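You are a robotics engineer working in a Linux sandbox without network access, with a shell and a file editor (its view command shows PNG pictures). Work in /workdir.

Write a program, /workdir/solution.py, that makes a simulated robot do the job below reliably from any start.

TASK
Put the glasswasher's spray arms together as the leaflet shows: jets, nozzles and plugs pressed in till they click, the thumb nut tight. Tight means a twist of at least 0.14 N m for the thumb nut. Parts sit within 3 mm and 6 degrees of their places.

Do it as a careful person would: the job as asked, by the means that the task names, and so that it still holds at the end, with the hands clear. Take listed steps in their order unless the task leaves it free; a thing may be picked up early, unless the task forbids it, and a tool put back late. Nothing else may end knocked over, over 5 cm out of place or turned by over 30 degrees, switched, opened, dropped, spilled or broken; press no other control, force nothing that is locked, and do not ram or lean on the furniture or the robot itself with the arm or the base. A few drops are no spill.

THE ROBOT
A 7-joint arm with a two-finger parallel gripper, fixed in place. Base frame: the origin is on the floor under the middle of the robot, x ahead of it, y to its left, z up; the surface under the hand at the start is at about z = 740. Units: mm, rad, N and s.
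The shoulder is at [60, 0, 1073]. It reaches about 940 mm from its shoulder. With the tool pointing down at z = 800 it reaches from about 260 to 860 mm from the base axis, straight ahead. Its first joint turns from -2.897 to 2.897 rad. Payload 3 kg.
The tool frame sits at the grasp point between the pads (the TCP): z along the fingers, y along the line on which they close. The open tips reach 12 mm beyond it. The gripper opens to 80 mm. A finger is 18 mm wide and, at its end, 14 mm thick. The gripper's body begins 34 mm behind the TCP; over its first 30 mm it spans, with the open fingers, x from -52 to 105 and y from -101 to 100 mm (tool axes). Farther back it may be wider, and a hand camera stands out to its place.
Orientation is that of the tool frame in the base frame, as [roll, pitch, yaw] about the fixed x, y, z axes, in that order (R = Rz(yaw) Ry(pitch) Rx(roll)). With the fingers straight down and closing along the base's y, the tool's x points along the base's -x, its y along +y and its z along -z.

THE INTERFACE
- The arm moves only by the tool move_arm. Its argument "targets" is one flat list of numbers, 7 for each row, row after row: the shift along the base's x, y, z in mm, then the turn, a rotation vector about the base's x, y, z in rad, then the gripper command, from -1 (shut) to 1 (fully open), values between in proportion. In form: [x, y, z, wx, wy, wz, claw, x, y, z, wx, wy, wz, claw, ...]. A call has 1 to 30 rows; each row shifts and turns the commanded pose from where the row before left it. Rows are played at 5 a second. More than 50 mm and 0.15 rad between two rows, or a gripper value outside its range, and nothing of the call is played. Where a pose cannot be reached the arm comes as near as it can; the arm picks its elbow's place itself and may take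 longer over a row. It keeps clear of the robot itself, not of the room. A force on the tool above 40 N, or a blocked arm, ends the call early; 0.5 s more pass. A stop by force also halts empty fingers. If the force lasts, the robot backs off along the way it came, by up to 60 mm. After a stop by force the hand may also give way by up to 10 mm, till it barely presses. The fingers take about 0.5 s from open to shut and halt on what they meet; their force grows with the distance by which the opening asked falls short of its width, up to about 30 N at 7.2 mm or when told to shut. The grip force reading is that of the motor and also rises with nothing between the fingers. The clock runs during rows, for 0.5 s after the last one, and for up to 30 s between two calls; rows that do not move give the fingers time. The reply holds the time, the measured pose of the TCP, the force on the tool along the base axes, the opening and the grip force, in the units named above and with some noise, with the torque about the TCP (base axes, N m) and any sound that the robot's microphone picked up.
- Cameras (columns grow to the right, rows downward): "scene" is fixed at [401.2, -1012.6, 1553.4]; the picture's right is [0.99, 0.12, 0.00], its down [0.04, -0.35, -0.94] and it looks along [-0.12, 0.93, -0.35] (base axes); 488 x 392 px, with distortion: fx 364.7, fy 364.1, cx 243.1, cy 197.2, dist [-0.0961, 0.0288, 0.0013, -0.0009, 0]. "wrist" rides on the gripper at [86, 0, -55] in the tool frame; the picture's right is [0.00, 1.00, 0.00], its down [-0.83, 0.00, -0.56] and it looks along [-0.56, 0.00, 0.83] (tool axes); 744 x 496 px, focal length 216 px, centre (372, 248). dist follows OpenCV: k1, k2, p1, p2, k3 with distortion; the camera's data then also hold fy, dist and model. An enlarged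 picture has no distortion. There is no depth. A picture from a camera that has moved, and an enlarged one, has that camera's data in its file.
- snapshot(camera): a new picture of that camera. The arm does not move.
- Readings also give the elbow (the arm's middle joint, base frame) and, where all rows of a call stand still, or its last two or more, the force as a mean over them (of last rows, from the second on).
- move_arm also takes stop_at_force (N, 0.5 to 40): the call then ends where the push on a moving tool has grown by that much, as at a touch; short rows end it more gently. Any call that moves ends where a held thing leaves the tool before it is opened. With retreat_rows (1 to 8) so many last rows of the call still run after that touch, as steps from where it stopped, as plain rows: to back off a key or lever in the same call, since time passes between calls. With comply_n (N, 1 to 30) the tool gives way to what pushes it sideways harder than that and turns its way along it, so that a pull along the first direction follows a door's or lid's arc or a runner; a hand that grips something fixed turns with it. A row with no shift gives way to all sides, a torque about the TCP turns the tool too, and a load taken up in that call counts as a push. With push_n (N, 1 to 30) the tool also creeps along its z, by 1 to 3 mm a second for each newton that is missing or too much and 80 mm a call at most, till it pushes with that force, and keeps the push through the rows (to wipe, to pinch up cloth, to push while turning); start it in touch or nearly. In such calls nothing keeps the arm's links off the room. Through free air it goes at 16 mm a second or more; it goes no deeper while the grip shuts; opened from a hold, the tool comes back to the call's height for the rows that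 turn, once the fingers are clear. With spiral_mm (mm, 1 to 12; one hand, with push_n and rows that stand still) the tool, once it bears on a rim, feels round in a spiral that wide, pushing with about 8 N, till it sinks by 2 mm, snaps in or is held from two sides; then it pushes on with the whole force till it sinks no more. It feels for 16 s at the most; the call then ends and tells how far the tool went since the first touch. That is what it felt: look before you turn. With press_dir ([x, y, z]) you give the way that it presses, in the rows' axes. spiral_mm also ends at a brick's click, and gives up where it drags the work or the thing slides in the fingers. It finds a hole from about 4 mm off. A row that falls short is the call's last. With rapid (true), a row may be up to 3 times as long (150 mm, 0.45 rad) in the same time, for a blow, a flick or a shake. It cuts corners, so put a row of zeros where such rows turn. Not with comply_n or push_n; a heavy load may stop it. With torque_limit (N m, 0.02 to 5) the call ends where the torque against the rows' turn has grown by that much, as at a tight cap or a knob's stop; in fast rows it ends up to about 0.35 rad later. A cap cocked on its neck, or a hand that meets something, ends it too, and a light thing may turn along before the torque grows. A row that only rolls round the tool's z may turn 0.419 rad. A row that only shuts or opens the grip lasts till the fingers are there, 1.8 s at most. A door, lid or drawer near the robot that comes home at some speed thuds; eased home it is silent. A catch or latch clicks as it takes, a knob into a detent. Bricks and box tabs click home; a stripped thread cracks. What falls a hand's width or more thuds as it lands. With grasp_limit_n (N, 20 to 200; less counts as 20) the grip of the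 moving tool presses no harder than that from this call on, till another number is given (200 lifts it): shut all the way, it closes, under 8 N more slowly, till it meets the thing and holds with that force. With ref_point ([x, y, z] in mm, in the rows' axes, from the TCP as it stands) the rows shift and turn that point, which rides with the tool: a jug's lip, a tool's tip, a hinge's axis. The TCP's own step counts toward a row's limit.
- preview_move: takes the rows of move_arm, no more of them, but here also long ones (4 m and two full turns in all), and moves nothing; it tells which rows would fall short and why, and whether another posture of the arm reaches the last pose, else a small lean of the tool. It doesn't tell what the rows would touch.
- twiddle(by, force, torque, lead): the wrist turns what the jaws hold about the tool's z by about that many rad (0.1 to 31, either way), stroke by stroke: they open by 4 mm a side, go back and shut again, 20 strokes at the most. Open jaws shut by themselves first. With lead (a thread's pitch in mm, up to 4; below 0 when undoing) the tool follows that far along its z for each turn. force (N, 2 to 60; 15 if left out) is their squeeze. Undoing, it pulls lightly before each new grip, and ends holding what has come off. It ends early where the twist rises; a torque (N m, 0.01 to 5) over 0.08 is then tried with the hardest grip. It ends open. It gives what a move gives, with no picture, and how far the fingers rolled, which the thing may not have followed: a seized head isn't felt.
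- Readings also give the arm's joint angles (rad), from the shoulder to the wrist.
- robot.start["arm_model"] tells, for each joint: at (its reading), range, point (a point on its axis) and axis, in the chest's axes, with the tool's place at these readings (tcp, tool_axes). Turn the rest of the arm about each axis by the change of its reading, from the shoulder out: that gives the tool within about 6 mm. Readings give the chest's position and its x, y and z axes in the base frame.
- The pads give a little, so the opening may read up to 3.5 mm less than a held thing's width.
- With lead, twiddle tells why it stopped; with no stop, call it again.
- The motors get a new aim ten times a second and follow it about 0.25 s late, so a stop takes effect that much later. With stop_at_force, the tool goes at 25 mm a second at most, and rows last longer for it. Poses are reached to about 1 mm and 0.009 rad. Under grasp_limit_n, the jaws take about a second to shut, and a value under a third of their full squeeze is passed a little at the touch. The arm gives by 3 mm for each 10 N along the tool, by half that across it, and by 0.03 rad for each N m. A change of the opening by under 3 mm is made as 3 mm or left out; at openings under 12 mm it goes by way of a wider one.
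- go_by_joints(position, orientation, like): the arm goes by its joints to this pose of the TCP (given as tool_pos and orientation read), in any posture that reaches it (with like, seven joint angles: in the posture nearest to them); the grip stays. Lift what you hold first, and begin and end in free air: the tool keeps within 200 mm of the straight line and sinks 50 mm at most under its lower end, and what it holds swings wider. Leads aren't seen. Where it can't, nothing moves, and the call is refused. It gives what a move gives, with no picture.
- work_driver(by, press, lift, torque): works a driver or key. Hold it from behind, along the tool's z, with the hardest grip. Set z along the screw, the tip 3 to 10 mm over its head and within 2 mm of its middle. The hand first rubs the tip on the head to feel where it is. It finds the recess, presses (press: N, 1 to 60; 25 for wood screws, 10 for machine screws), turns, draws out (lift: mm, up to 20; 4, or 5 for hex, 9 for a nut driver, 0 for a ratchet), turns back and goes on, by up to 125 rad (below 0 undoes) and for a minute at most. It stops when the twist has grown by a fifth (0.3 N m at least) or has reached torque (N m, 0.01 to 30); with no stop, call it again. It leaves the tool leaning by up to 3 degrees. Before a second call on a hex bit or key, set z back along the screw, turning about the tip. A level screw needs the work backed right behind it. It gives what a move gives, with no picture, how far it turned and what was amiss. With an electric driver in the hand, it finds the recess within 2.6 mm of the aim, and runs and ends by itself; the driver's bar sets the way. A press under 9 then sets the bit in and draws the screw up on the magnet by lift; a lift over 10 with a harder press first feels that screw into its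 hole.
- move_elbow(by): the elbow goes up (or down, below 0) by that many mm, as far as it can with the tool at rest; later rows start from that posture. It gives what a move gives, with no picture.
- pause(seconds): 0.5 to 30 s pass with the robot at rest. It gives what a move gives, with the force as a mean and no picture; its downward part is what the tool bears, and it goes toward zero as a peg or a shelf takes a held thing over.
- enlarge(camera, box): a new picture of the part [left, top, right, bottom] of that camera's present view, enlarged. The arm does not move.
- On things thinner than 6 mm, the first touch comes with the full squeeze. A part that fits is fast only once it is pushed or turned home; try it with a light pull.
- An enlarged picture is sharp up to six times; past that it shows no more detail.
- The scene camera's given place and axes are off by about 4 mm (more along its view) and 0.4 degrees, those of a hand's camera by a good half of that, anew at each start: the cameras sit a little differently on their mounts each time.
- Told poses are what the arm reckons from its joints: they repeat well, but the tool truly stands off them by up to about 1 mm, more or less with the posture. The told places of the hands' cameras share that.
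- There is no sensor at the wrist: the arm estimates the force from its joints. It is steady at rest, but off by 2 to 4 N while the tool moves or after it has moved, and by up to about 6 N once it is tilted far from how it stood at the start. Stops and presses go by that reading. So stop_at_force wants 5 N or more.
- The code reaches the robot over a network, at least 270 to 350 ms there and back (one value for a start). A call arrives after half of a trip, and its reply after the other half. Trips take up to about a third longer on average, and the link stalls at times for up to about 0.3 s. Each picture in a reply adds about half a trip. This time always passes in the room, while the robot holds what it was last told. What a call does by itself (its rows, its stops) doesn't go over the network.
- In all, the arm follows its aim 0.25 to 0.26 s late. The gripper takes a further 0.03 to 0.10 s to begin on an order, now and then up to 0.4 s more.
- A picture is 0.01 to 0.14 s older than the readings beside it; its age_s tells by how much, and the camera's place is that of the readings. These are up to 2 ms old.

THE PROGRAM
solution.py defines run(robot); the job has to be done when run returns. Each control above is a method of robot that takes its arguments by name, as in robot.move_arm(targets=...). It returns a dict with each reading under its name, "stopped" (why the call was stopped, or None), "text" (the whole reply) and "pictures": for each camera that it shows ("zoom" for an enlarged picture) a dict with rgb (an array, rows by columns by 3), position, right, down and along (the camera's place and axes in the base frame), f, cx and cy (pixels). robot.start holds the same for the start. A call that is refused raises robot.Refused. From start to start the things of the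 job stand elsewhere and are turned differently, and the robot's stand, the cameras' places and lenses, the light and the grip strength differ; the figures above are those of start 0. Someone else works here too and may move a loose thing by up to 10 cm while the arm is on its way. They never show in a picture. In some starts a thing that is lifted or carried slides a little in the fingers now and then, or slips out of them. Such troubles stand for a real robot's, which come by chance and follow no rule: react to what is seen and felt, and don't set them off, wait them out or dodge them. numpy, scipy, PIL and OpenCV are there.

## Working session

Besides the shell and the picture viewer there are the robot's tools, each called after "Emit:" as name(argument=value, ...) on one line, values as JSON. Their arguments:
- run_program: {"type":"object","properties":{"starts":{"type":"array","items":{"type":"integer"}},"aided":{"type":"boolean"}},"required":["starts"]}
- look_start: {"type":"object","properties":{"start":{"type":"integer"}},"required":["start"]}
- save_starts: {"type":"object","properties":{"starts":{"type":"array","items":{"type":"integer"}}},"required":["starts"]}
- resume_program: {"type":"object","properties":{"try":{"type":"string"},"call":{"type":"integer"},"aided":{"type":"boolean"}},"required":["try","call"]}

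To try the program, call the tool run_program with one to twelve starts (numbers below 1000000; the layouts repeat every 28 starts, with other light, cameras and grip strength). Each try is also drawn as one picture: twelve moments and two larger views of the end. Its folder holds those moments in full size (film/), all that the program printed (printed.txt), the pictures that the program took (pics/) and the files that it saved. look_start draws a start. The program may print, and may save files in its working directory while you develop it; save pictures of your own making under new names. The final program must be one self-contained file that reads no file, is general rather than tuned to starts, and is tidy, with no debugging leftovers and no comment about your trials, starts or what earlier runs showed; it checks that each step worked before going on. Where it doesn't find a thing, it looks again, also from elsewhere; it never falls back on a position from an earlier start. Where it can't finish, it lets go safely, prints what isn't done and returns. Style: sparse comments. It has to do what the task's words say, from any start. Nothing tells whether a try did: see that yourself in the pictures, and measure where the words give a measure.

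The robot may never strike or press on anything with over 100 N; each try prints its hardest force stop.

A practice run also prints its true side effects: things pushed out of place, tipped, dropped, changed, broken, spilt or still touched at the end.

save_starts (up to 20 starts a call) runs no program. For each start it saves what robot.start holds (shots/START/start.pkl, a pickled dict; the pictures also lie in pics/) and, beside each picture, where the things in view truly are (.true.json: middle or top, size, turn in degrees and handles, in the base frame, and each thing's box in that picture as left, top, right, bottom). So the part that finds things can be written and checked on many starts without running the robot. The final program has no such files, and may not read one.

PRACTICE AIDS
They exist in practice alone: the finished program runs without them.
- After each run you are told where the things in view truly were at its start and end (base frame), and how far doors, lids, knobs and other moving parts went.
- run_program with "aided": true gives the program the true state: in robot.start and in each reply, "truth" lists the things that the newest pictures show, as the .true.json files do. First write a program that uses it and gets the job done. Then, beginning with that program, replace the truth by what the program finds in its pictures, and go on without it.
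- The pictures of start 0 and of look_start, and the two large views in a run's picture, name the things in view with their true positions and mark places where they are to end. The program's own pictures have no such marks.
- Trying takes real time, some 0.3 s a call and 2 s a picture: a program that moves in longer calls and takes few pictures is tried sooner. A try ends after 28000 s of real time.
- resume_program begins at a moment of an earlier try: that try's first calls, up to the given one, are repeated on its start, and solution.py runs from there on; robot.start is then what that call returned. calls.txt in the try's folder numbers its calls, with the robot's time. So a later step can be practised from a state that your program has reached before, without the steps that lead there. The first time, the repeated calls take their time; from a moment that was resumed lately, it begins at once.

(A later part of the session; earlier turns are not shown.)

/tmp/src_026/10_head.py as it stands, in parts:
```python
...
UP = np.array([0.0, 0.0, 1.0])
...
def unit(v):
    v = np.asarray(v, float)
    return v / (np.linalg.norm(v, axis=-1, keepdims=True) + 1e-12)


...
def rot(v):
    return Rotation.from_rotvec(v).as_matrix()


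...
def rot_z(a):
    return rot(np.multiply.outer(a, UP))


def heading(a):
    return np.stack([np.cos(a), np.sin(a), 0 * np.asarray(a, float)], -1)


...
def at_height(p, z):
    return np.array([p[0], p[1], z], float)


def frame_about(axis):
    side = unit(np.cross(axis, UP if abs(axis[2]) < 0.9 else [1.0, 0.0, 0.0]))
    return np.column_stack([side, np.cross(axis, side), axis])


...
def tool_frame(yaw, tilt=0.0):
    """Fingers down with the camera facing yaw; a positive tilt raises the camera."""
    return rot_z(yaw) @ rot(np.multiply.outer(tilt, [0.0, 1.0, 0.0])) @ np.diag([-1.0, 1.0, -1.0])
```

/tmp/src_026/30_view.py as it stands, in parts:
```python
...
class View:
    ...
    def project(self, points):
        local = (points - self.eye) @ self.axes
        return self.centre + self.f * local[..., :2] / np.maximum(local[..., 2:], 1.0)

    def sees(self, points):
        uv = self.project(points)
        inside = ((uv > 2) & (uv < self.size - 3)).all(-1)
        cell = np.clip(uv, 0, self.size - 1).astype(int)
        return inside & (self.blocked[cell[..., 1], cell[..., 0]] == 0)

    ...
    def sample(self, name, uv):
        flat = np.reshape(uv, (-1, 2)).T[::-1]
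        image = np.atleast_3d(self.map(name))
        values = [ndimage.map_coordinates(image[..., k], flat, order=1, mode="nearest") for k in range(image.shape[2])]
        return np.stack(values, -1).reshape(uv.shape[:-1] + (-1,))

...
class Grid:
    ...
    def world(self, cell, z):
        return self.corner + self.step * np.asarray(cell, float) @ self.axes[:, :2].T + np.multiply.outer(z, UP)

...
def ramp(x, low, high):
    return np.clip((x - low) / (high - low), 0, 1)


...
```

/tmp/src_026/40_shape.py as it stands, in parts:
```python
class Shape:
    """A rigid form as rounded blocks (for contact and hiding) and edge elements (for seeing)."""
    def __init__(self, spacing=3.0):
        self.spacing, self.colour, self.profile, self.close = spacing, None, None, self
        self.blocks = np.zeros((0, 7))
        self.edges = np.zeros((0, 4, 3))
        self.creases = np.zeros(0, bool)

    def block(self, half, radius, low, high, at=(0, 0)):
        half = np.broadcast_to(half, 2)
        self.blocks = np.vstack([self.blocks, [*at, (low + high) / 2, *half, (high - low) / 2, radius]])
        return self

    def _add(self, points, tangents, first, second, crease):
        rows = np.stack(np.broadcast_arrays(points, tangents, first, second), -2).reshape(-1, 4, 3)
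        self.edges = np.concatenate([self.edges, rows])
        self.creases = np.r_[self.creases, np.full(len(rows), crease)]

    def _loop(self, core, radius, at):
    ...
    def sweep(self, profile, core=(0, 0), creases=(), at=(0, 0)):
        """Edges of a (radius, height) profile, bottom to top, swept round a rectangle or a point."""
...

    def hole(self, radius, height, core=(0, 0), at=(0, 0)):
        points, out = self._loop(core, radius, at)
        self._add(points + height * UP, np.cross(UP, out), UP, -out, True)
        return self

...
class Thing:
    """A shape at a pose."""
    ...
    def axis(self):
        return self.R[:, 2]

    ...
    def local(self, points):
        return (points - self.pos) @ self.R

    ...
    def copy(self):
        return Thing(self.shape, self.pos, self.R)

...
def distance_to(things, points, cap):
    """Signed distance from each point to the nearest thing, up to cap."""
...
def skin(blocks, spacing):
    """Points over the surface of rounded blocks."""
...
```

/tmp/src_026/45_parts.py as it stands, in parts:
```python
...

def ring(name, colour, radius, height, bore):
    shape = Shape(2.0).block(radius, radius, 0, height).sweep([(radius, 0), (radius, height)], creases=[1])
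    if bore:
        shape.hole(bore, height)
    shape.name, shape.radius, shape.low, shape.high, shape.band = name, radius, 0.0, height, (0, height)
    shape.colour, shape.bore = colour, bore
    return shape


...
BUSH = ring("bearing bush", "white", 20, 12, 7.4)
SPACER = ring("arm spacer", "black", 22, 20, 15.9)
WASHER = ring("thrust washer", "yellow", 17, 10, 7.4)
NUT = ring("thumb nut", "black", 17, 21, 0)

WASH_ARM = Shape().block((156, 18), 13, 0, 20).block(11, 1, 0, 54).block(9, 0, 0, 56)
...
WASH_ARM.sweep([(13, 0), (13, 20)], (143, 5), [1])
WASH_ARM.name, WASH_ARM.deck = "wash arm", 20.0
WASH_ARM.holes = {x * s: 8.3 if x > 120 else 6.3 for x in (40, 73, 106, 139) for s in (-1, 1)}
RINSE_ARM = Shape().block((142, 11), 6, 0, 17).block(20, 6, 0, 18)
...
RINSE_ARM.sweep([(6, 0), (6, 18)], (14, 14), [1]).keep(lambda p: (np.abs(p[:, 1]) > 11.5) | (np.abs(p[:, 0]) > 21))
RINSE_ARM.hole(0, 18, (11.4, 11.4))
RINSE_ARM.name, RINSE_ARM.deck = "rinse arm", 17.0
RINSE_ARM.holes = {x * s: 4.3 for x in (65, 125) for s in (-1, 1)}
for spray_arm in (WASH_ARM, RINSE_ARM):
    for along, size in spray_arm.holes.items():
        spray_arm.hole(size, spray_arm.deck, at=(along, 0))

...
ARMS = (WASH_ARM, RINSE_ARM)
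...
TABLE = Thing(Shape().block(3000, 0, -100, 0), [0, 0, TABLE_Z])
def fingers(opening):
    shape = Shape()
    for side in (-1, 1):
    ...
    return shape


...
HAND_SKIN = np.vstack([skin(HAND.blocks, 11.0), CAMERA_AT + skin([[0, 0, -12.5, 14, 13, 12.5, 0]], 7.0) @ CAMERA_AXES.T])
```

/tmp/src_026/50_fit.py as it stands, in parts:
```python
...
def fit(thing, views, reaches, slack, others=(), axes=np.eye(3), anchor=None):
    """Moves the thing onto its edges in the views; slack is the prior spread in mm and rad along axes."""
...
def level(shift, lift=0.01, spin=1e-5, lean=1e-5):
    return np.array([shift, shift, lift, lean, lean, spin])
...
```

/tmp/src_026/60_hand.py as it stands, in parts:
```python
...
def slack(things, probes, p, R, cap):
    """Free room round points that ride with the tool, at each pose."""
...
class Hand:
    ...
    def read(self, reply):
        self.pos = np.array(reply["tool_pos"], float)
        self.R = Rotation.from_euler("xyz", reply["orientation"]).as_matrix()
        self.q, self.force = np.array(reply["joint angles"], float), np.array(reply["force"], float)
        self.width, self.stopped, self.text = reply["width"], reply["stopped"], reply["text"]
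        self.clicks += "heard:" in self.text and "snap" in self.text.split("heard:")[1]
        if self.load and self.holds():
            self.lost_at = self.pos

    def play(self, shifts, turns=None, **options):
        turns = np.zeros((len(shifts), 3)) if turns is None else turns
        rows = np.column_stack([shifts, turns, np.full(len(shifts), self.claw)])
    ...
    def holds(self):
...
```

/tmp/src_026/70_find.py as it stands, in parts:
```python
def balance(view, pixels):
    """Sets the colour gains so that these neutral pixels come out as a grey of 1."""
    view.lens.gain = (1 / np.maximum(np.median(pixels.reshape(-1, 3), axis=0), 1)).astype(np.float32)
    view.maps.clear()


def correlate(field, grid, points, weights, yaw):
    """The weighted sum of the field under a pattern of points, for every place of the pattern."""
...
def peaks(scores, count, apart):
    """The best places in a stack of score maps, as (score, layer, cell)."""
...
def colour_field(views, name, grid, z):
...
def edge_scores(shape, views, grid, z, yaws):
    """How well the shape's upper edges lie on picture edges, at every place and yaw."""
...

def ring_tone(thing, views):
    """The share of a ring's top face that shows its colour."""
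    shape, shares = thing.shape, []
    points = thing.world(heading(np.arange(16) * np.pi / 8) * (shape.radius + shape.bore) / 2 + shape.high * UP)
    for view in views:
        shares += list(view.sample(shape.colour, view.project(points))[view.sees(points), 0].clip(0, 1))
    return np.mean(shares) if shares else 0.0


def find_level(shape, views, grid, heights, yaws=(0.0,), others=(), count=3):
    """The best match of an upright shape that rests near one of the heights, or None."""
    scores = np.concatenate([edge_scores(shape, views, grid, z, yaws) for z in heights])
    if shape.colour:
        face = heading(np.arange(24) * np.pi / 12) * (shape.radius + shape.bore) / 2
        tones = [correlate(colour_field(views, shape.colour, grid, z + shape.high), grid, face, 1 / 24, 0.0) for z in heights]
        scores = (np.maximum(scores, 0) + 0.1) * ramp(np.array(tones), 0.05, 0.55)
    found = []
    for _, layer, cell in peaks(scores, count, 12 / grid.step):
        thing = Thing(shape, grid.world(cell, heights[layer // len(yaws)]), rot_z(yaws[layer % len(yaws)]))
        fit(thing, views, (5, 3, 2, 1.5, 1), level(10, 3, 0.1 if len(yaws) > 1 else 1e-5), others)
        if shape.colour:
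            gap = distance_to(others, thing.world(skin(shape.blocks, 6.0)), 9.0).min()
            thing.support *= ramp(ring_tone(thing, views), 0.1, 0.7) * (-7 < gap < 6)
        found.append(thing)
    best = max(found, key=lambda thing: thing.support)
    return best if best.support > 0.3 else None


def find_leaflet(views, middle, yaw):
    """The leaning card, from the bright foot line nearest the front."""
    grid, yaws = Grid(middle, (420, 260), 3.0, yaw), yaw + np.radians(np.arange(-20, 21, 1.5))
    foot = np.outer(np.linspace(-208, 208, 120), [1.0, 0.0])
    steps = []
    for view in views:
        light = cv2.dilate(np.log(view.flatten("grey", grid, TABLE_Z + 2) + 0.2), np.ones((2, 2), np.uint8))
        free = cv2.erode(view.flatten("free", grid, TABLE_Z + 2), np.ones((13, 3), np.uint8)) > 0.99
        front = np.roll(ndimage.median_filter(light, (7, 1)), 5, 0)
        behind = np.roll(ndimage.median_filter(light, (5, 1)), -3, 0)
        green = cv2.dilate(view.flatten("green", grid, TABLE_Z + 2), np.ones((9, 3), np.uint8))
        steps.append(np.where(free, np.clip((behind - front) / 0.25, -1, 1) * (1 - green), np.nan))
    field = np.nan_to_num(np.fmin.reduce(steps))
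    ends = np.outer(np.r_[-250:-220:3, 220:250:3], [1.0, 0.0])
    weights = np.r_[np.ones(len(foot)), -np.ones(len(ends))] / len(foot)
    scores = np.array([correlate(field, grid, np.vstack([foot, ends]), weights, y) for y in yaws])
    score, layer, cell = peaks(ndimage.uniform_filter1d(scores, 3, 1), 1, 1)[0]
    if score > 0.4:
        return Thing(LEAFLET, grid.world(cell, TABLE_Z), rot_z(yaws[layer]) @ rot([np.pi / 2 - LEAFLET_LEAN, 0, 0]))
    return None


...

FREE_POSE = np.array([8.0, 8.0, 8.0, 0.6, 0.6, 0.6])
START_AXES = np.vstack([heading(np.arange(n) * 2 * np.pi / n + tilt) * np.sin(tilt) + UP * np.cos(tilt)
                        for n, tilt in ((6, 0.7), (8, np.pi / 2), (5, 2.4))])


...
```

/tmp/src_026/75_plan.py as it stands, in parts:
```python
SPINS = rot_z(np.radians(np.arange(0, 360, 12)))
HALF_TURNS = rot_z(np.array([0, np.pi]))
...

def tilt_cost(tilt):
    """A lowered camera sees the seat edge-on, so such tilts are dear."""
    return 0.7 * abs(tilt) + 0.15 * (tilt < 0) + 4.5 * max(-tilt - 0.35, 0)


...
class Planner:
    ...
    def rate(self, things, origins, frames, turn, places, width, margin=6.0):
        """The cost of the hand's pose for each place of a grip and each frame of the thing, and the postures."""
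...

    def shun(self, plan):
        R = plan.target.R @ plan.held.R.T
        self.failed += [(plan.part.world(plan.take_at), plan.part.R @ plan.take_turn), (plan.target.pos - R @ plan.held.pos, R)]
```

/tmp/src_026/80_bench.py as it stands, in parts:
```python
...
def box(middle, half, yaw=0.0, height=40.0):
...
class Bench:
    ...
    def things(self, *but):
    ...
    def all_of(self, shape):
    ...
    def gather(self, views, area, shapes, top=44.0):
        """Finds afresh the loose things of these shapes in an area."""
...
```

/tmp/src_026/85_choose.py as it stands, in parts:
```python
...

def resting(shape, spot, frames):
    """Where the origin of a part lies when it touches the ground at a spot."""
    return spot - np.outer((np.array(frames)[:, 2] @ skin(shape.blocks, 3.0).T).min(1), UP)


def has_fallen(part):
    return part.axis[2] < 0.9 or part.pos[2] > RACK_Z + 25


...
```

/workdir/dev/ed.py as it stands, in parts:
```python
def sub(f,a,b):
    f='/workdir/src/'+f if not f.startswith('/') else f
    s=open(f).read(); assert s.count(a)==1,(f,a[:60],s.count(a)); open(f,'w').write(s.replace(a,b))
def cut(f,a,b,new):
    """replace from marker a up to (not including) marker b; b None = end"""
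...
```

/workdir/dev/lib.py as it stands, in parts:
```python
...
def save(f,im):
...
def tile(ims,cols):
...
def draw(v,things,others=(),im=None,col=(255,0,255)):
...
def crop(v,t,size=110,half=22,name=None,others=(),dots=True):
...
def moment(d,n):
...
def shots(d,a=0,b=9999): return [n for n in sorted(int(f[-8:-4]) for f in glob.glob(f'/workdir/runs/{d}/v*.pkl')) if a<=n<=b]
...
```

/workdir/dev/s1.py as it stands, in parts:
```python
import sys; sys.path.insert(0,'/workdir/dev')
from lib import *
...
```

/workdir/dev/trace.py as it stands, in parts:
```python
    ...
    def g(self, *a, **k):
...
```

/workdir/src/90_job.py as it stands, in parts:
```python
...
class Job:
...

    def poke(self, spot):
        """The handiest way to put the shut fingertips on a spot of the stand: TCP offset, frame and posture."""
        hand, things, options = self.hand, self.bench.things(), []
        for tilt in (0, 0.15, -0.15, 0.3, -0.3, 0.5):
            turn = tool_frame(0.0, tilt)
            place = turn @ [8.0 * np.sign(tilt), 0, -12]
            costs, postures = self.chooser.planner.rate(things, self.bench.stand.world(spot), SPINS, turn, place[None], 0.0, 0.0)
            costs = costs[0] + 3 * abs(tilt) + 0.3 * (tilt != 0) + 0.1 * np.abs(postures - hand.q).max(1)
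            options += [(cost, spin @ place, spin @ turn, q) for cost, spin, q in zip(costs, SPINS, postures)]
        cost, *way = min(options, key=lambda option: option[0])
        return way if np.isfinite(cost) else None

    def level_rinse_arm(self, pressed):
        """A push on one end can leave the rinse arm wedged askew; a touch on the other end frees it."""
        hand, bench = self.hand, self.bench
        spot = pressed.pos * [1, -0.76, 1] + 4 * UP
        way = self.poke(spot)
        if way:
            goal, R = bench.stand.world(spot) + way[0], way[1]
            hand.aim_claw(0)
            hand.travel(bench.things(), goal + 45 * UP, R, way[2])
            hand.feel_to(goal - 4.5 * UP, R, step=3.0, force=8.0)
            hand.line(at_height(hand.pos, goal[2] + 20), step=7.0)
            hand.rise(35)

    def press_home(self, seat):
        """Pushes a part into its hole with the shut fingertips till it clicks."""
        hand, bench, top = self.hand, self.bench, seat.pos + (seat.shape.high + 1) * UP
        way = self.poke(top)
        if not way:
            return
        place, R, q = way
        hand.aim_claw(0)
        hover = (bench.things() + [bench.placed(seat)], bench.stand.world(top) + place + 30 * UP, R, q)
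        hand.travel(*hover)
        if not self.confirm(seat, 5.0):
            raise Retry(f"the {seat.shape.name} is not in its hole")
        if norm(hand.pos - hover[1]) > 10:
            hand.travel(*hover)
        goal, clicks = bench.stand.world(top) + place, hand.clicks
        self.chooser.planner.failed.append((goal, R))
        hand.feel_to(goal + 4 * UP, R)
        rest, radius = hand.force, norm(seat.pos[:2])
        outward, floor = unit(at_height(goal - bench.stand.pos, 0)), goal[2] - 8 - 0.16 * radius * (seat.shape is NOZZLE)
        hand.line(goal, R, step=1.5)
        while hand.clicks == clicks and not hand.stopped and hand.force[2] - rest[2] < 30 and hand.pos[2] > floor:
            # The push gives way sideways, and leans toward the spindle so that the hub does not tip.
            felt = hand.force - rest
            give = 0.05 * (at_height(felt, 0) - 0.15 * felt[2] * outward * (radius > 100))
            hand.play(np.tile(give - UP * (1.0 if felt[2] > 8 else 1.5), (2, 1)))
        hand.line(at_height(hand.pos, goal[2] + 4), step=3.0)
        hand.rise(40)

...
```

```bash
cd /workdir && cat dev/ed.py && cat > /tmp/e.py <<'E'
import sys; sys.path.insert(0,'/workdir/dev')
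from ed import *
import os; os.chdir('/workdir/src')
sub('40_shape.py','''        self.spacing, self.colour, self.profile, self.close = spacing, None, None, self
''','''        self.spacing, self.colour, self.profile, self.close, self.ways = spacing, None, None, self, []
''')
sub('40_shape.py','''    def hole(self, radius, height, core=(0, 0), at=(0, 0)):
        points, out = self._loop(core, radius, at)
        self._add(points + height * UP, np.cross(UP, out), UP, -out, True)''','''    def hole(self, radius, height, core=(0, 0), at=(0, 0), face=UP):
        points, out = self._loop(core, radius, at)
        self._add(points + height * UP, np.cross(UP, out), face, -out, True)''')
cut('45_parts.py','def ring(','JET = ','''def ring(name, colour, radius, height, bore, top=None):
    """A bush, spacer or washer, or with a closed top of that radius the nut; the origin is in its underside."""
    shape = Shape(2.0).block(radius, radius, 0, height).hole(bore, 0, face=-UP)
    if top:
        shape.sweep([(radius, 0), (radius, height - 2.5), (top, height)], creases=[0, 2])
    else:
        shape.sweep([(radius, 0), (radius, height)], creases=[0, 1]).hole(bore, height)
    shape.name, shape.radius, shape.low, shape.high, shape.band = name, radius, 0.0, height, (0, height)
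    shape.colour, shape.bore = colour, bore
    leans = (0.35, np.pi / 2, np.pi - 0.35) if top else (0.35, np.pi / 2)
    shape.ways = [rot(lean * heading(k * np.pi / 4)) for lean in leans for k in range(8)]
    return shape


''')
sub('45_parts.py','NUT = ring("thumb nut", "black", 17, 21, 0)','NUT = ring("thumb nut", "black", 17.3, 21, 4, top=16)')
sub('45_parts.py','''WASH_ARM.name, WASH_ARM.deck = "wash arm", 20.0''','''WASH_ARM.name, WASH_ARM.deck, WASH_ARM.handle = "wash arm", 20.0, (np.array([0, 0, 47.0]), 22.0)''')
sub('45_parts.py','''RINSE_ARM.name, RINSE_ARM.deck = "rinse arm", 17.0''','''RINSE_ARM.name, RINSE_ARM.deck, RINSE_ARM.handle = "rinse arm", 17.0, (np.array([0, 15.0, 9.0]), 40.0)''')
sub('45_parts.py','''RINSE_ARM.hole(0, 18, (11.4, 11.4))''','''RINSE_ARM.hole(0, 18, (11.4, 11.4)).hole(0, 0, (11.4, 11.4), face=-UP)''')
sub('45_parts.py','''for spray_arm in (WASH_ARM, RINSE_ARM):
''','''for spray_arm in (WASH_ARM, RINSE_ARM):
    spray_arm.ways = [rot([k * np.pi / 2, 0, 0]) for k in range(4)]
''')
E
python3 /tmp/e.py; cat dev/s1.py
```

```text
def sub(f,a,b):
    f='/workdir/src/'+f if not f.startswith('/') else f
    s=open(f).read(); assert s.count(a)==1,(f,a[:60],s.count(a)); open(f,'w').write(s.replace(a,b))
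def cut(f,a,b,new):
    """replace from marker a up to (not including) marker b; b None = end"""
    f='/workdir/src/'+f if not f.startswith('/') else f
    s=open(f).read(); assert s.count(a)==1,(f,a,s.count(a)); i=s.index(a); j=len(s) if b is None else s.index(b,i+1); open(f,'w').write(s[:i]+new+s[j:])
import sys; sys.path.insert(0,'/workdir/dev')
from lib import *
def setup(d):
    W=pickle.load(open(f'/workdir/runs/{d}/world.pkl','rb')); n=int(d.split('start')[1]); J=job_from(W,n); B=J.bench
    ns=[k for k in shots(d)]; vs=[]
    for k in ns:
        Jk,v=moment(d,k)
        if Jk.bench.rack is None and Jk.bench.stand is not None:
            v.lens=J.hand.lens; v.mount(J.hand.lens.error); v.n=k; vs.append(v)
    return J,vs,n
def ds(t): return f"{t.shape.name.split()[1]} {t.pos.round(0)} t{np.degrees(np.arccos(np.clip(t.axis[2], -1, 1))):.0f} s{t.support:.2f}"
def check(B,n):
    T=[t for t in truth(n)]; out=[]
    for t in T:
        sh=SH.get(t['name'])
        if sh is None or sh in ARMS or sh is HUB: continue
        c=np.array(t['centre']); m=[(norm(p.world((sh.low+sh.high)/2*UP)-c),p) for p in B.loose if p.shape is sh]
        dist,p=min(m,key=lambda x:x[0]) if m else (999,None)
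        if dist>4.5: out.append(f"MISS {t['name']} {c} near {ds(p) if dist<30 else None}")
    return out
if __name__=='__main__':
  for d in sys.argv[1:]:
    J,vs,n=setup(d); B=J.bench; t0=time.time(); B.loose=[t for t in B.loose if t.shape in ARMS]
    B.gather(vs,box(B.trays[0].pos,(290,320),B.trays[0].yaw),[s for s in KIT if s not in ARMS])
    print(d,len(vs),f'{time.time()-t0:.0f}s','missing',[(s.name,B.missing(s)) for s in KIT if B.missing(s)],check(B,n),'weak',[ds(t) for t in B.loose if t.shape not in ARMS and t.support<(.88 if t.shape.profile else .6)],flush=True)
```

```bash
cd /workdir && cat > /tmp/e.py <<'E'
import sys; sys.path.insert(0,'/workdir/dev')
from ed import *
cut('70_find.py','def ring_tone(','def find_leaflet','''def ring_tone(thing, views):
    """The share of a ring's shown face that has its colour; a black face may gleam, so there the wall counts too."""
    shape, out, shares = thing.shape, heading(np.arange(16) * np.pi / 8), []
    face = out * (shape.radius + shape.bore) / 2
    zones = [(face, -UP), (face + shape.high * UP, UP), (shape.radius * out + shape.high / 2 * UP, out)]
    for view in views:
        tones = []
        for points, normals in zones[:3 if shape.colour == "black" else 2]:
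            facing = (unit(thing.local(view.eye) - points) * normals).sum(1) > 0.1
            points = thing.world(points[facing & view.sees(thing.world(points))])
            tones += [view.sample(shape.colour, view.project(points)).clip(0, 1).mean()] if len(points) else []
        shares += [max(tones)] if tones else []
    return np.mean(shares) if shares else 0.0


def resting(shape, spot, frames):
    """Where the origin of a part lies when it touches the ground at a spot."""
    return spot - np.outer((np.array(frames)[:, 2] @ skin(shape.blocks, 3.0).T).min(1), UP)


def fit_fallen(starts, views, others):
    """Matches of a thing that leans, or lies on its side or back, about where upright ones were tried."""
    shape, spread, trials = starts[0].shape, [12, 12, 10, 0.3, 0.3, 0.3], []
    middle, shifts = shape.blocks[0, :3], (-14, 0, 14) if shape in ARMS else (0,)
    for start, way, shift in itertools.product(starts, shape.ways, shifts):
        R = start.R @ way
        pos = resting(shape, start.world([shift, 0, 0]), [R])[0] - at_height(R @ middle, 0)
        trials.append(fit(Thing(shape, pos, R), views, (12, 8, 5, 3, 2), spread, others))
    trials = [fit(trial, views, (4, 3, 2, 1.5, 1, 1), spread, others) for trial in sorted(trials, key=lambda t: -t.support)[:8]]
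    for trial in trials:
        if shape in (BUSH, SPACER, WASHER) and trial.axis[2] < 0:
            trial.pos, trial.R = trial.world(2 * middle), frame_about(-trial.axis)
        trial.support -= 0.07
    return trials


def find_level(shape, views, grid, heights, yaws=(0.0,), others=(), count=3):
    """The best match of a shape that rests near one of the heights, upright if that fits well; or None."""
    scores = np.concatenate([edge_scores(shape, views, grid, z, yaws) for z in heights])
    if shape.colour:
        face = heading(np.arange(24) * np.pi / 12) * (shape.radius + shape.bore) / 2
        tones = [correlate(colour_field(views, shape.colour, grid, z + shape.high), grid, face, 1 / 24, 0.0) for z in heights]
        scores = (np.maximum(scores, 0) + 0.1) * ramp(np.array(tones), 0.05, 0.55)
    starts = [Thing(shape, grid.world(cell, heights[layer // len(yaws)]), rot_z(yaws[layer % len(yaws)]))
              for score, layer, cell in peaks(scores, count, 12 / grid.step)]

    def likeliest(trials):
        for thing in trials if shape.ways else ():
            gap = distance_to([TABLE, *others], thing.world(skin(shape.blocks, 6.0)), 9.0).min()
            thing.support *= (-4.5 < gap < 6) * (ramp(ring_tone(thing, views), 0.1, 0.7) if shape.colour else 1)
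        return max(trials, key=lambda thing: thing.support)

    spread = level(10, 3, 0.1 if len(yaws) > 1 else 1e-5)
    best = likeliest([fit(start.copy(), views, (5, 3, 2, 1.5, 1), spread, others) for start in starts])
    if shape.ways and best.support < 0.8:
        best = max(best, likeliest(fit_fallen(starts[:3], views, others)), key=lambda thing: thing.support)
    return best if best.support > 0.3 else None


''')
cut('85_choose.py','def resting(','def has_fallen','')
E
python3 /tmp/e.py; cat > /tmp/a.py <<'E'
exec(open('/workdir/dev/lib.py').read())
def ds(t): return f"{t.shape.name} {t.pos.round(1)} ax{t.axis} x{t.R[:,0]} s{t.support:.2f}"
def redo(d,ns,shape,mid,half):
    ms=[moment(d,n) for n in ns]; J=ms[-1][0]; B=J.bench; vs=[m[1] for m in ms]; t0=time.time()
    B.loose=[t for t in B.loose if t.shape is not shape]
    B.gather(vs,box(np.array(mid),half),[shape]); print(d,ns,[ds(t) for t in B.all_of(shape)],f'{time.time()-t0:.0f}s')
    return [draw(v,B.all_of(shape)) for v in vs]
ims=redo('026_start55',[364,366,368,370],RINSE_ARM,[100,686,0],170)
ims+=redo('026_start55',[377,379,381,383],RINSE_ARM,[213,633,0],260)[:2]
redo('026_start61',[662,664,666,669],NUT,[297,536,0],70)
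redo('026_start61',[691,693,695,697],NUT,[297,536,0],170)
redo('026_start61',[700,702,706,710],NUT,[454,520,0],70)
save('pics/m.png',cv2.resize(tile(ims,3),None,fx=.65,fy=.65,interpolation=cv2.INTER_AREA))
E
python3 /tmp/a.py
```

```text
026_start55 [364, 366, 368, 370] ['rinse arm [220.4 618.7 762.8] ax[-0.35  0.94 -0.02] x[ 0.94  0.35 -0.  ] s0.72'] 4s
026_start55 [377, 379, 381, 383] ['rinse arm [213.8 612.2 763.7] ax[-0.33  0.88 -0.33] x[0.93 0.37 0.06] s0.57'] 5s
026_start61 [662, 664, 666, 669] ['thumb nut [297.2 537.3 739.7] ax[-0. -0.  1.] x[ 1. -0.  0.] s0.89'] 0s
026_start61 [691, 693, 695, 697] ['thumb nut [296.9 537.4 739.5] ax[-0. -0.  1.] x[1. 0. 0.] s0.88'] 0s
026_start61 [700, 702, 706, 710] [] 3s
```

View /workdir/pics/m.png

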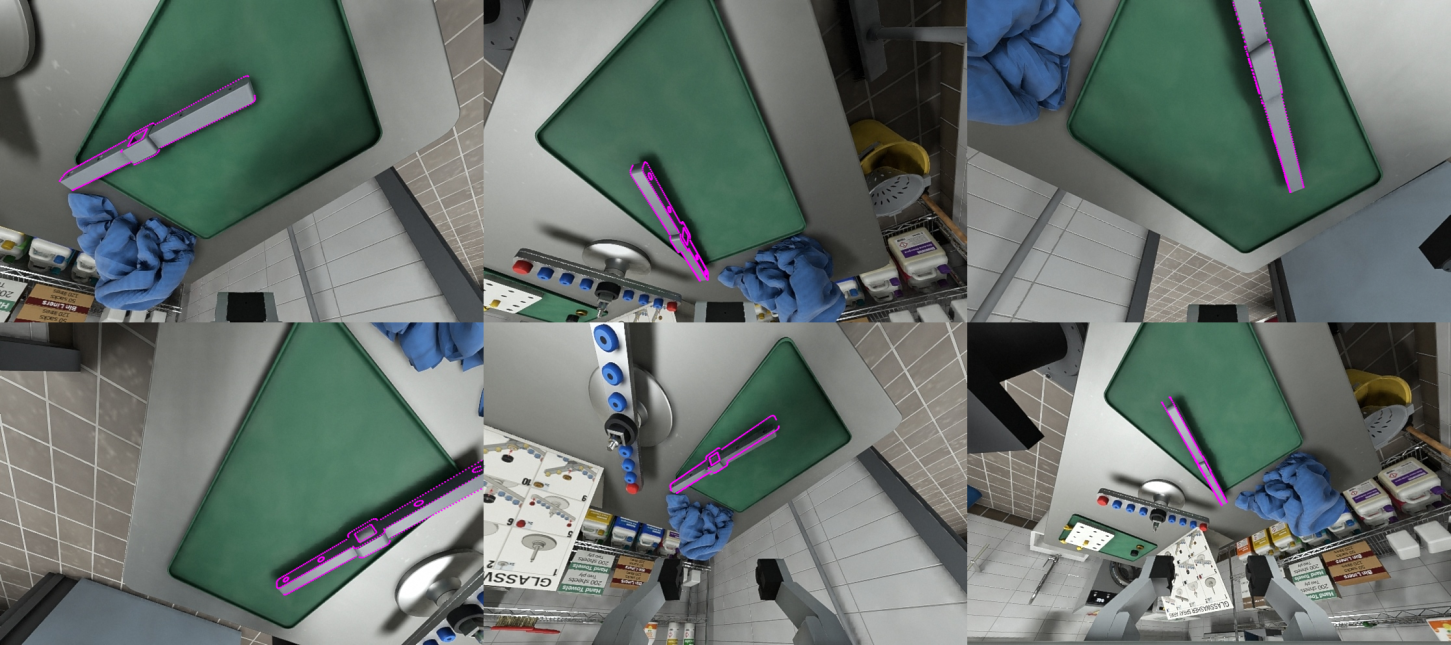

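```bash
cd /workdir && cat > /tmp/a.py <<'E'
exec(open('/workdir/dev/lib.py').read())
d='026_start55'; ims=[]
T=Thing(RINSE_ARM,[220.4,618.7,762.8],np.column_stack([unit([.94,.35,0]),np.cross(unit([-.35,.94,0]),unit([.94,.35,0])),unit([-.35,.94,0])]))
ns=shots(d,364,400); vs=[moment(d,n)[1] for n in ns]
fit(T,vs[:4],(3,2,1,1),[5,5,5,.1,.1,.1])
flip=Thing(RINSE_ARM,T.world([0,0,17.5]),T.R@rot([np.pi,0,0]))
for k in (4,len(vs)):
  print([fit(t.copy(),vs[:k],(3,2,1,1),[5,5,5,.1,.1,.1]).support for t in (T,flip)])
for n,v in zip(ns,vs):
    side=T.local(v.eye); print(n,side.round())
    if abs(side[2])>100: ims.append(crop(v,T,480,150,dots=False)); cv2.putText(ims[-1],f'{n} {"top" if side[2]>0 else "bottom"}',(5,25),0,.8,(255,0,0),2)
save('pics/m.png',tile(ims[:6],3))
E
python3 /tmp/a.py
```

```text
[np.float32(0.7827574), np.float32(0.9403787)]
[np.float32(0.8057364), np.float32(0.8788449)]
364 [-165. -240.  -73.]
366 [-262. -253.  143.]
368 [  67. -251.   20.]
370 [  -8. -278.  210.]
374 [ -86. -116.   13.]
377 [-143. -320. -199.]
379 [-218. -338.  106.]
381 [ 183. -335. -135.]
383 [ 131. -370.  131.]
385 [-142. -320. -194.]
387 [-217. -338.  112.]
389 [ 185. -334. -127.]
391 [ 115. -325.  125.]
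393 [-142. -320. -195.]
395 [-218. -338.  111.]
397 [ 184. -334. -128.]
399 [ 114. -325.  125.]
```

View /workdir/pics/m.png

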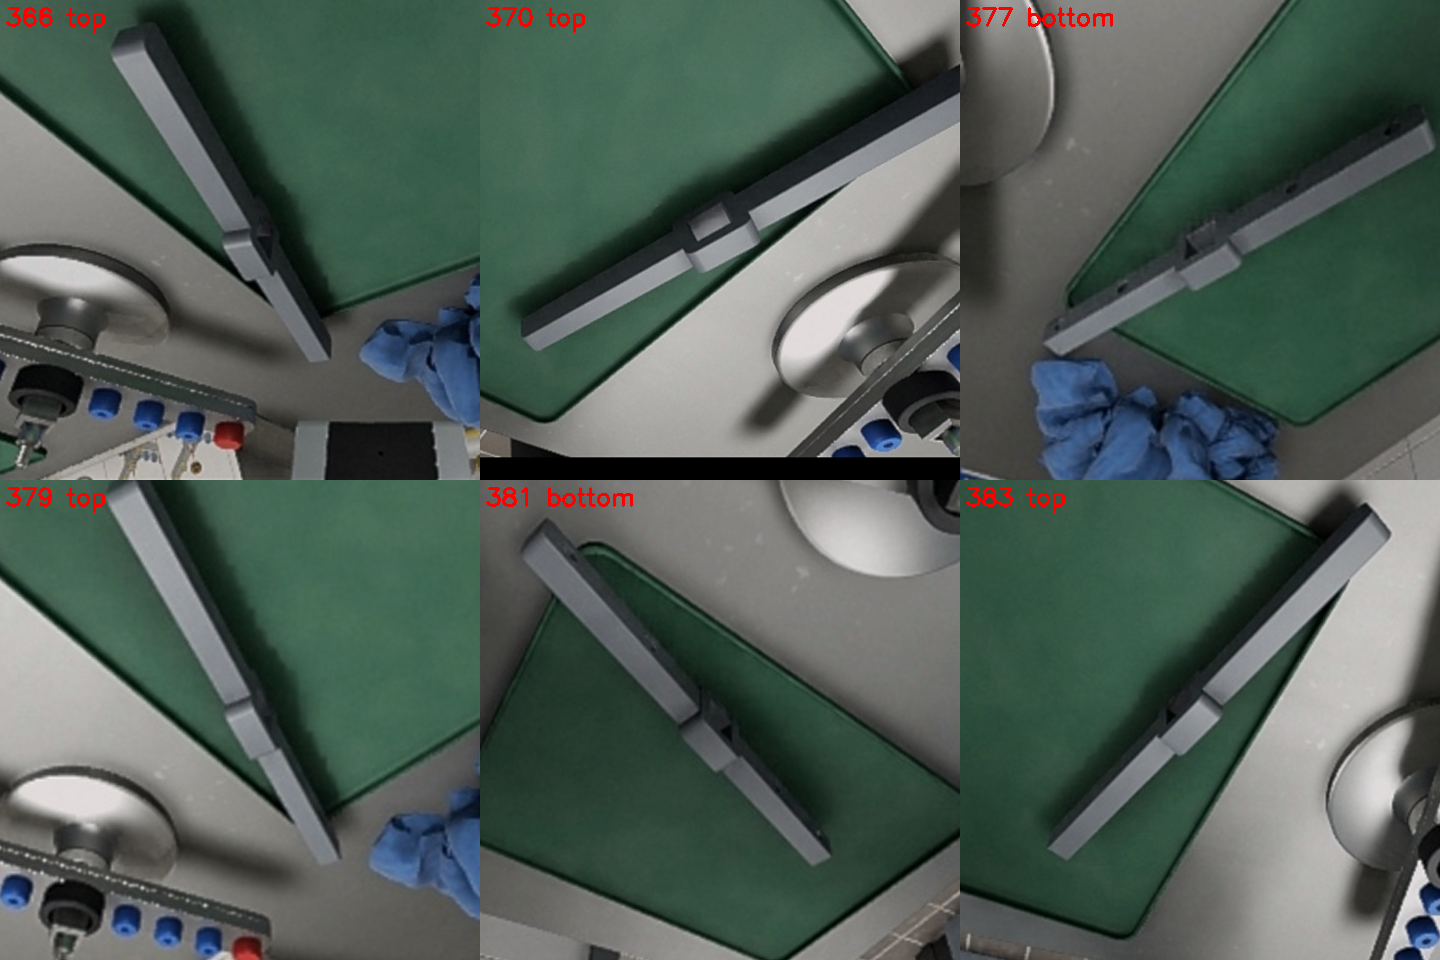

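```bash
cd /workdir && cat > /tmp/e.py <<'E'
import sys; sys.path.insert(0,'/workdir/dev')
from ed import *
cut('70_find.py','def fit_fallen(','def find_level','''def flipped(thing):
    return Thing(thing.shape, thing.world(2 * thing.shape.blocks[0, :3]), thing.R @ np.diag([1.0, -1.0, -1.0]))


def fit_fallen(starts, views, others):
    """Matches of a thing that leans, or lies on its side or back, about where upright ones were tried."""
    shape, trials = starts[0].shape, []
    shifts = [[x, y, 0] for x in (-14, 0, 14) for y in (-7, 7)] if shape in ARMS else [[0, 0, 0]]
    for start, way, shift in itertools.product(starts, shape.ways, shifts):
        R = start.R @ way
        pos = resting(shape, start.world(shift), [R])[0] - at_height(R @ shape.blocks[0, :3], 0)
        trials.append(fit(Thing(shape, pos, R), views, (12, 8, 5, 3, 2), FREE_POSE, others))
    return sorted(trials, key=lambda trial: -trial.support)[:6]


''')
cut('70_find.py','    def likeliest(trials):','def find_leaflet','''    def weighed(thing, spread, penalty=0.0):
        fit(thing, views, (5, 3, 2, 1.5, 1), spread, others)
        if shape.ways:
            gap = distance_to([TABLE, *others], thing.world(skin(shape.blocks, 6.0)), 9.0).min()
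            tone = ramp(ring_tone(thing, views), 0.1, 0.7) if shape.colour else 1.0
            thing.support = thing.support * tone * (-4.5 < gap < 6) - penalty
        return thing

    def likeliest(*things):
        return max(things, key=lambda thing: thing.support)

    best = likeliest(*(weighed(start.copy(), level(10, 3, 0.1 if len(yaws) > 1 else 1e-5)) for start in starts))
    if shape.ways and best.support < 0.8:
        best = likeliest(best, *(weighed(trial, FREE_POSE, 0.07) for trial in fit_fallen(starts[:3], views, others)))
    if shape in (RINSE_ARM, NUT):
        best = likeliest(best, weighed(flipped(best), FREE_POSE, 0.07 * (best.axis[2] > -0.9)))
    elif shape.colour and best.axis[2] < 0:
        twin = flipped(best)
        best.pos, best.R = twin.pos, twin.R
    return best if best.support > 0.3 else None


''')
sub('70_find.py','''FREE_POSE = np.array([8.0, 8.0, 8.0, 0.6, 0.6, 0.6])
''','')
sub('70_find.py','''def balance(view, pixels):''','''FREE_POSE = np.array([8.0, 8.0, 8.0, 0.6, 0.6, 0.6])


def balance(view, pixels):''')

sub('60_hand.py','''        self.width, self.stopped, self.text = reply["width"], reply["stopped"], reply["text"]
        self.clicks += "heard:" in self.text and "snap" in self.text.split("heard:")[1]
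        if self.load and self.holds():
            self.lost_at = self.pos
''','''        if self.load and self.holds():
            self.lost_at = self.pos
        self.width, self.stopped, self.text = reply["width"], reply["stopped"], reply["text"]
        self.clicks += "heard:" in self.text and "snap" in self.text.split("heard:")[1]
''')

sub('75_plan.py','''def tilt_cost(tilt):''','''def rolling_grips(shape):
    """Pinches of a spray arm's sleeve or boss along its length, with which it can be rolled over."""
    (handle, width), grips = shape.handle, []
    spots = np.array([[x, 0, z] for x in np.arange(-7.5, 8, 1.5) for z in np.arange(3, 11, 1.0)])
    probes = np.vstack([skin(fingers(width + 6).blocks, 3.5), HAND_SKIN])
    for turn in tool_frame(np.pi / 2, np.radians(np.arange(-180, 180, 15))):
        places = handle - spots @ turn.T
        free = slack([Thing(shape, np.zeros(3))], probes, places, np.tile(turn, (len(spots), 1, 1)), 5.0) > 1.0
        costs = 0.04 * (np.abs(spots[:, 0]) + spots[:, 2])
        grips.append(SimpleNamespace(turn=turn, places=places[free], costs=costs[free], width=width, cost=0.0,
                                     spins=HALF_TURNS, true=True))
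    return grips


def tilt_cost(tilt):''')
sub('75_plan.py','''    def shun(self, plan):''','''    def touch(self, things, spots, q):
        """The handiest way to put the shut fingertips on each of the spots in turn: TCP offset, frame and posture."""
        options = []
        for tilt in (0, 0.15, -0.15, 0.3, -0.3, 0.5, -0.5, 0.75, -0.75):
            turn = tool_frame(0.0, tilt)
            place = turn @ [8.0 * np.sign(tilt), 0, -12]
            costs, postures = zip(*(self.rate(things, spot, SPINS, turn, place[None], 0.0, 0.0) for spot in spots))
            costs = np.max(costs, (0, 1)) + 3 * abs(tilt) + 0.3 * (tilt != 0) + 0.1 * np.abs(postures[0] - q).max(1)
            options += [(cost, spin @ place, spin @ turn, posture) for cost, spin, posture in zip(costs, SPINS, postures[0])]
        cost, *way = min(options, key=lambda option: option[0])
        return way if np.isfinite(cost) else None

    def shun(self, plan):''')
cut('90_job.py','    def poke(self, spot):','    def level_rinse_arm','''    def poke(self, *spots):
        return self.chooser.planner.touch(self.bench.things(), spots, self.hand.q)

''')
sub('90_job.py','''        spot = pressed.pos * [1, -0.76, 1] + 4 * UP
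        way = self.poke(spot)
        if way:
            goal, R = bench.stand.world(spot) + way[0], way[1]
''','''        spot = bench.stand.world(pressed.pos * [1, -0.76, 1] + 4 * UP)
        way = self.poke(spot)
        if way:
            goal, R = spot + way[0], way[1]
''')
sub('90_job.py','''        way = self.poke(top)
''','''        way = self.poke(bench.stand.world(top))
''')
sub('90_job.py','hand.force[2] - rest[2] < 30 and','hand.force[2] - rest[2] < 33 and')
E
python3 /tmp/e.py; python3 /tmp/a.py >/dev/null; sed -i 's/^ims=redo/ims=redo/' /tmp/a.py; cat > /tmp/b.py <<'E'
exec(open('/workdir/dev/lib.py').read())
def ds(t): return f"{t.shape.name} {t.pos.round(1)} ax{t.axis} x{t.R[:,0]} s{t.support:.2f}"
def redo(d,ns,shape,mid,half):
    ms=[moment(d,n) for n in ns]; J=ms[-1][0]; B=J.bench; vs=[m[1] for m in ms]; t0=time.time()
    B.loose=[t for t in B.loose if t.shape is not shape]
    B.gather(vs,box(np.array(mid),half),[shape]); print(d,ns,[ds(t) for t in B.all_of(shape)],f'{time.time()-t0:.0f}s')
    return [draw(v,B.all_of(shape)) for v in vs]
if __name__=='__main__':
  redo('026_start55',[364,366,368,370],RINSE_ARM,[100,686,0],170)
  redo('026_start55',[377,379,381,383],RINSE_ARM,[213,633,0],260)[:2]
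  redo('026_start55',[385,387,389,391],RINSE_ARM,[213,633,0],260)[:2]
  redo('026_start61',[662,664,666,669],NUT,[297,536,0],70)
  redo('026_start61',[700,702,706,710],NUT,[454,520,0],70)
  for s in ARMS: print([(round(np.degrees(np.arctan2(g.turn[1,2],-g.turn[2,2]))),len(g.places)) for g in rolling_grips(s)])
E
python3 /tmp/b.py
```

```text
026_start55 [364, 366, 368, 370] ['rinse arm [214.3 634.6 762.7] ax[ 0.35 -0.94  0.01] x[ 0.94  0.35 -0.  ] s0.87'] 6s
026_start55 [377, 379, 381, 383] [] 7s
026_start55 [385, 387, 389, 391] ['rinse arm [209.2 633.  763.4] ax[ 0.35 -0.93 -0.01] x[ 0.93  0.35 -0.  ] s0.68'] 7s
026_start61 [662, 664, 666, 669] ['thumb nut [297.2 537.3 739.7] ax[-0. -0.  1.] x[ 1. -0.  0.] s0.89'] 0s
026_start61 [700, 702, 706, 710] [] 3s
[(180, 0), (165, 0), (150, 0), (135, 8), (120, 62), (105, 88), (90, 88), (75, 88), (60, 88), (45, 88), (30, 88), (15, 88), (0, 88), (-15, 88), (-30, 88), (-45, 88), (-60, 88), (-75, 88), (-90, 88), (-105, 88), (-120, 62), (-135, 8), (-150, 0), (-165, 0)]
[(180, 8), (165, 0), (150, 0), (135, 0), (120, 0), (105, 0), (90, 0), (75, 0), (60, 0), (45, 0), (30, 0), (15, 0), (0, 8), (-15, 4), (-30, 2), (-45, 1), (-60, 1), (-75, 2), (-90, 11), (-105, 2), (-120, 1), (-135, 1), (-150, 2), (-165, 4)]
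```

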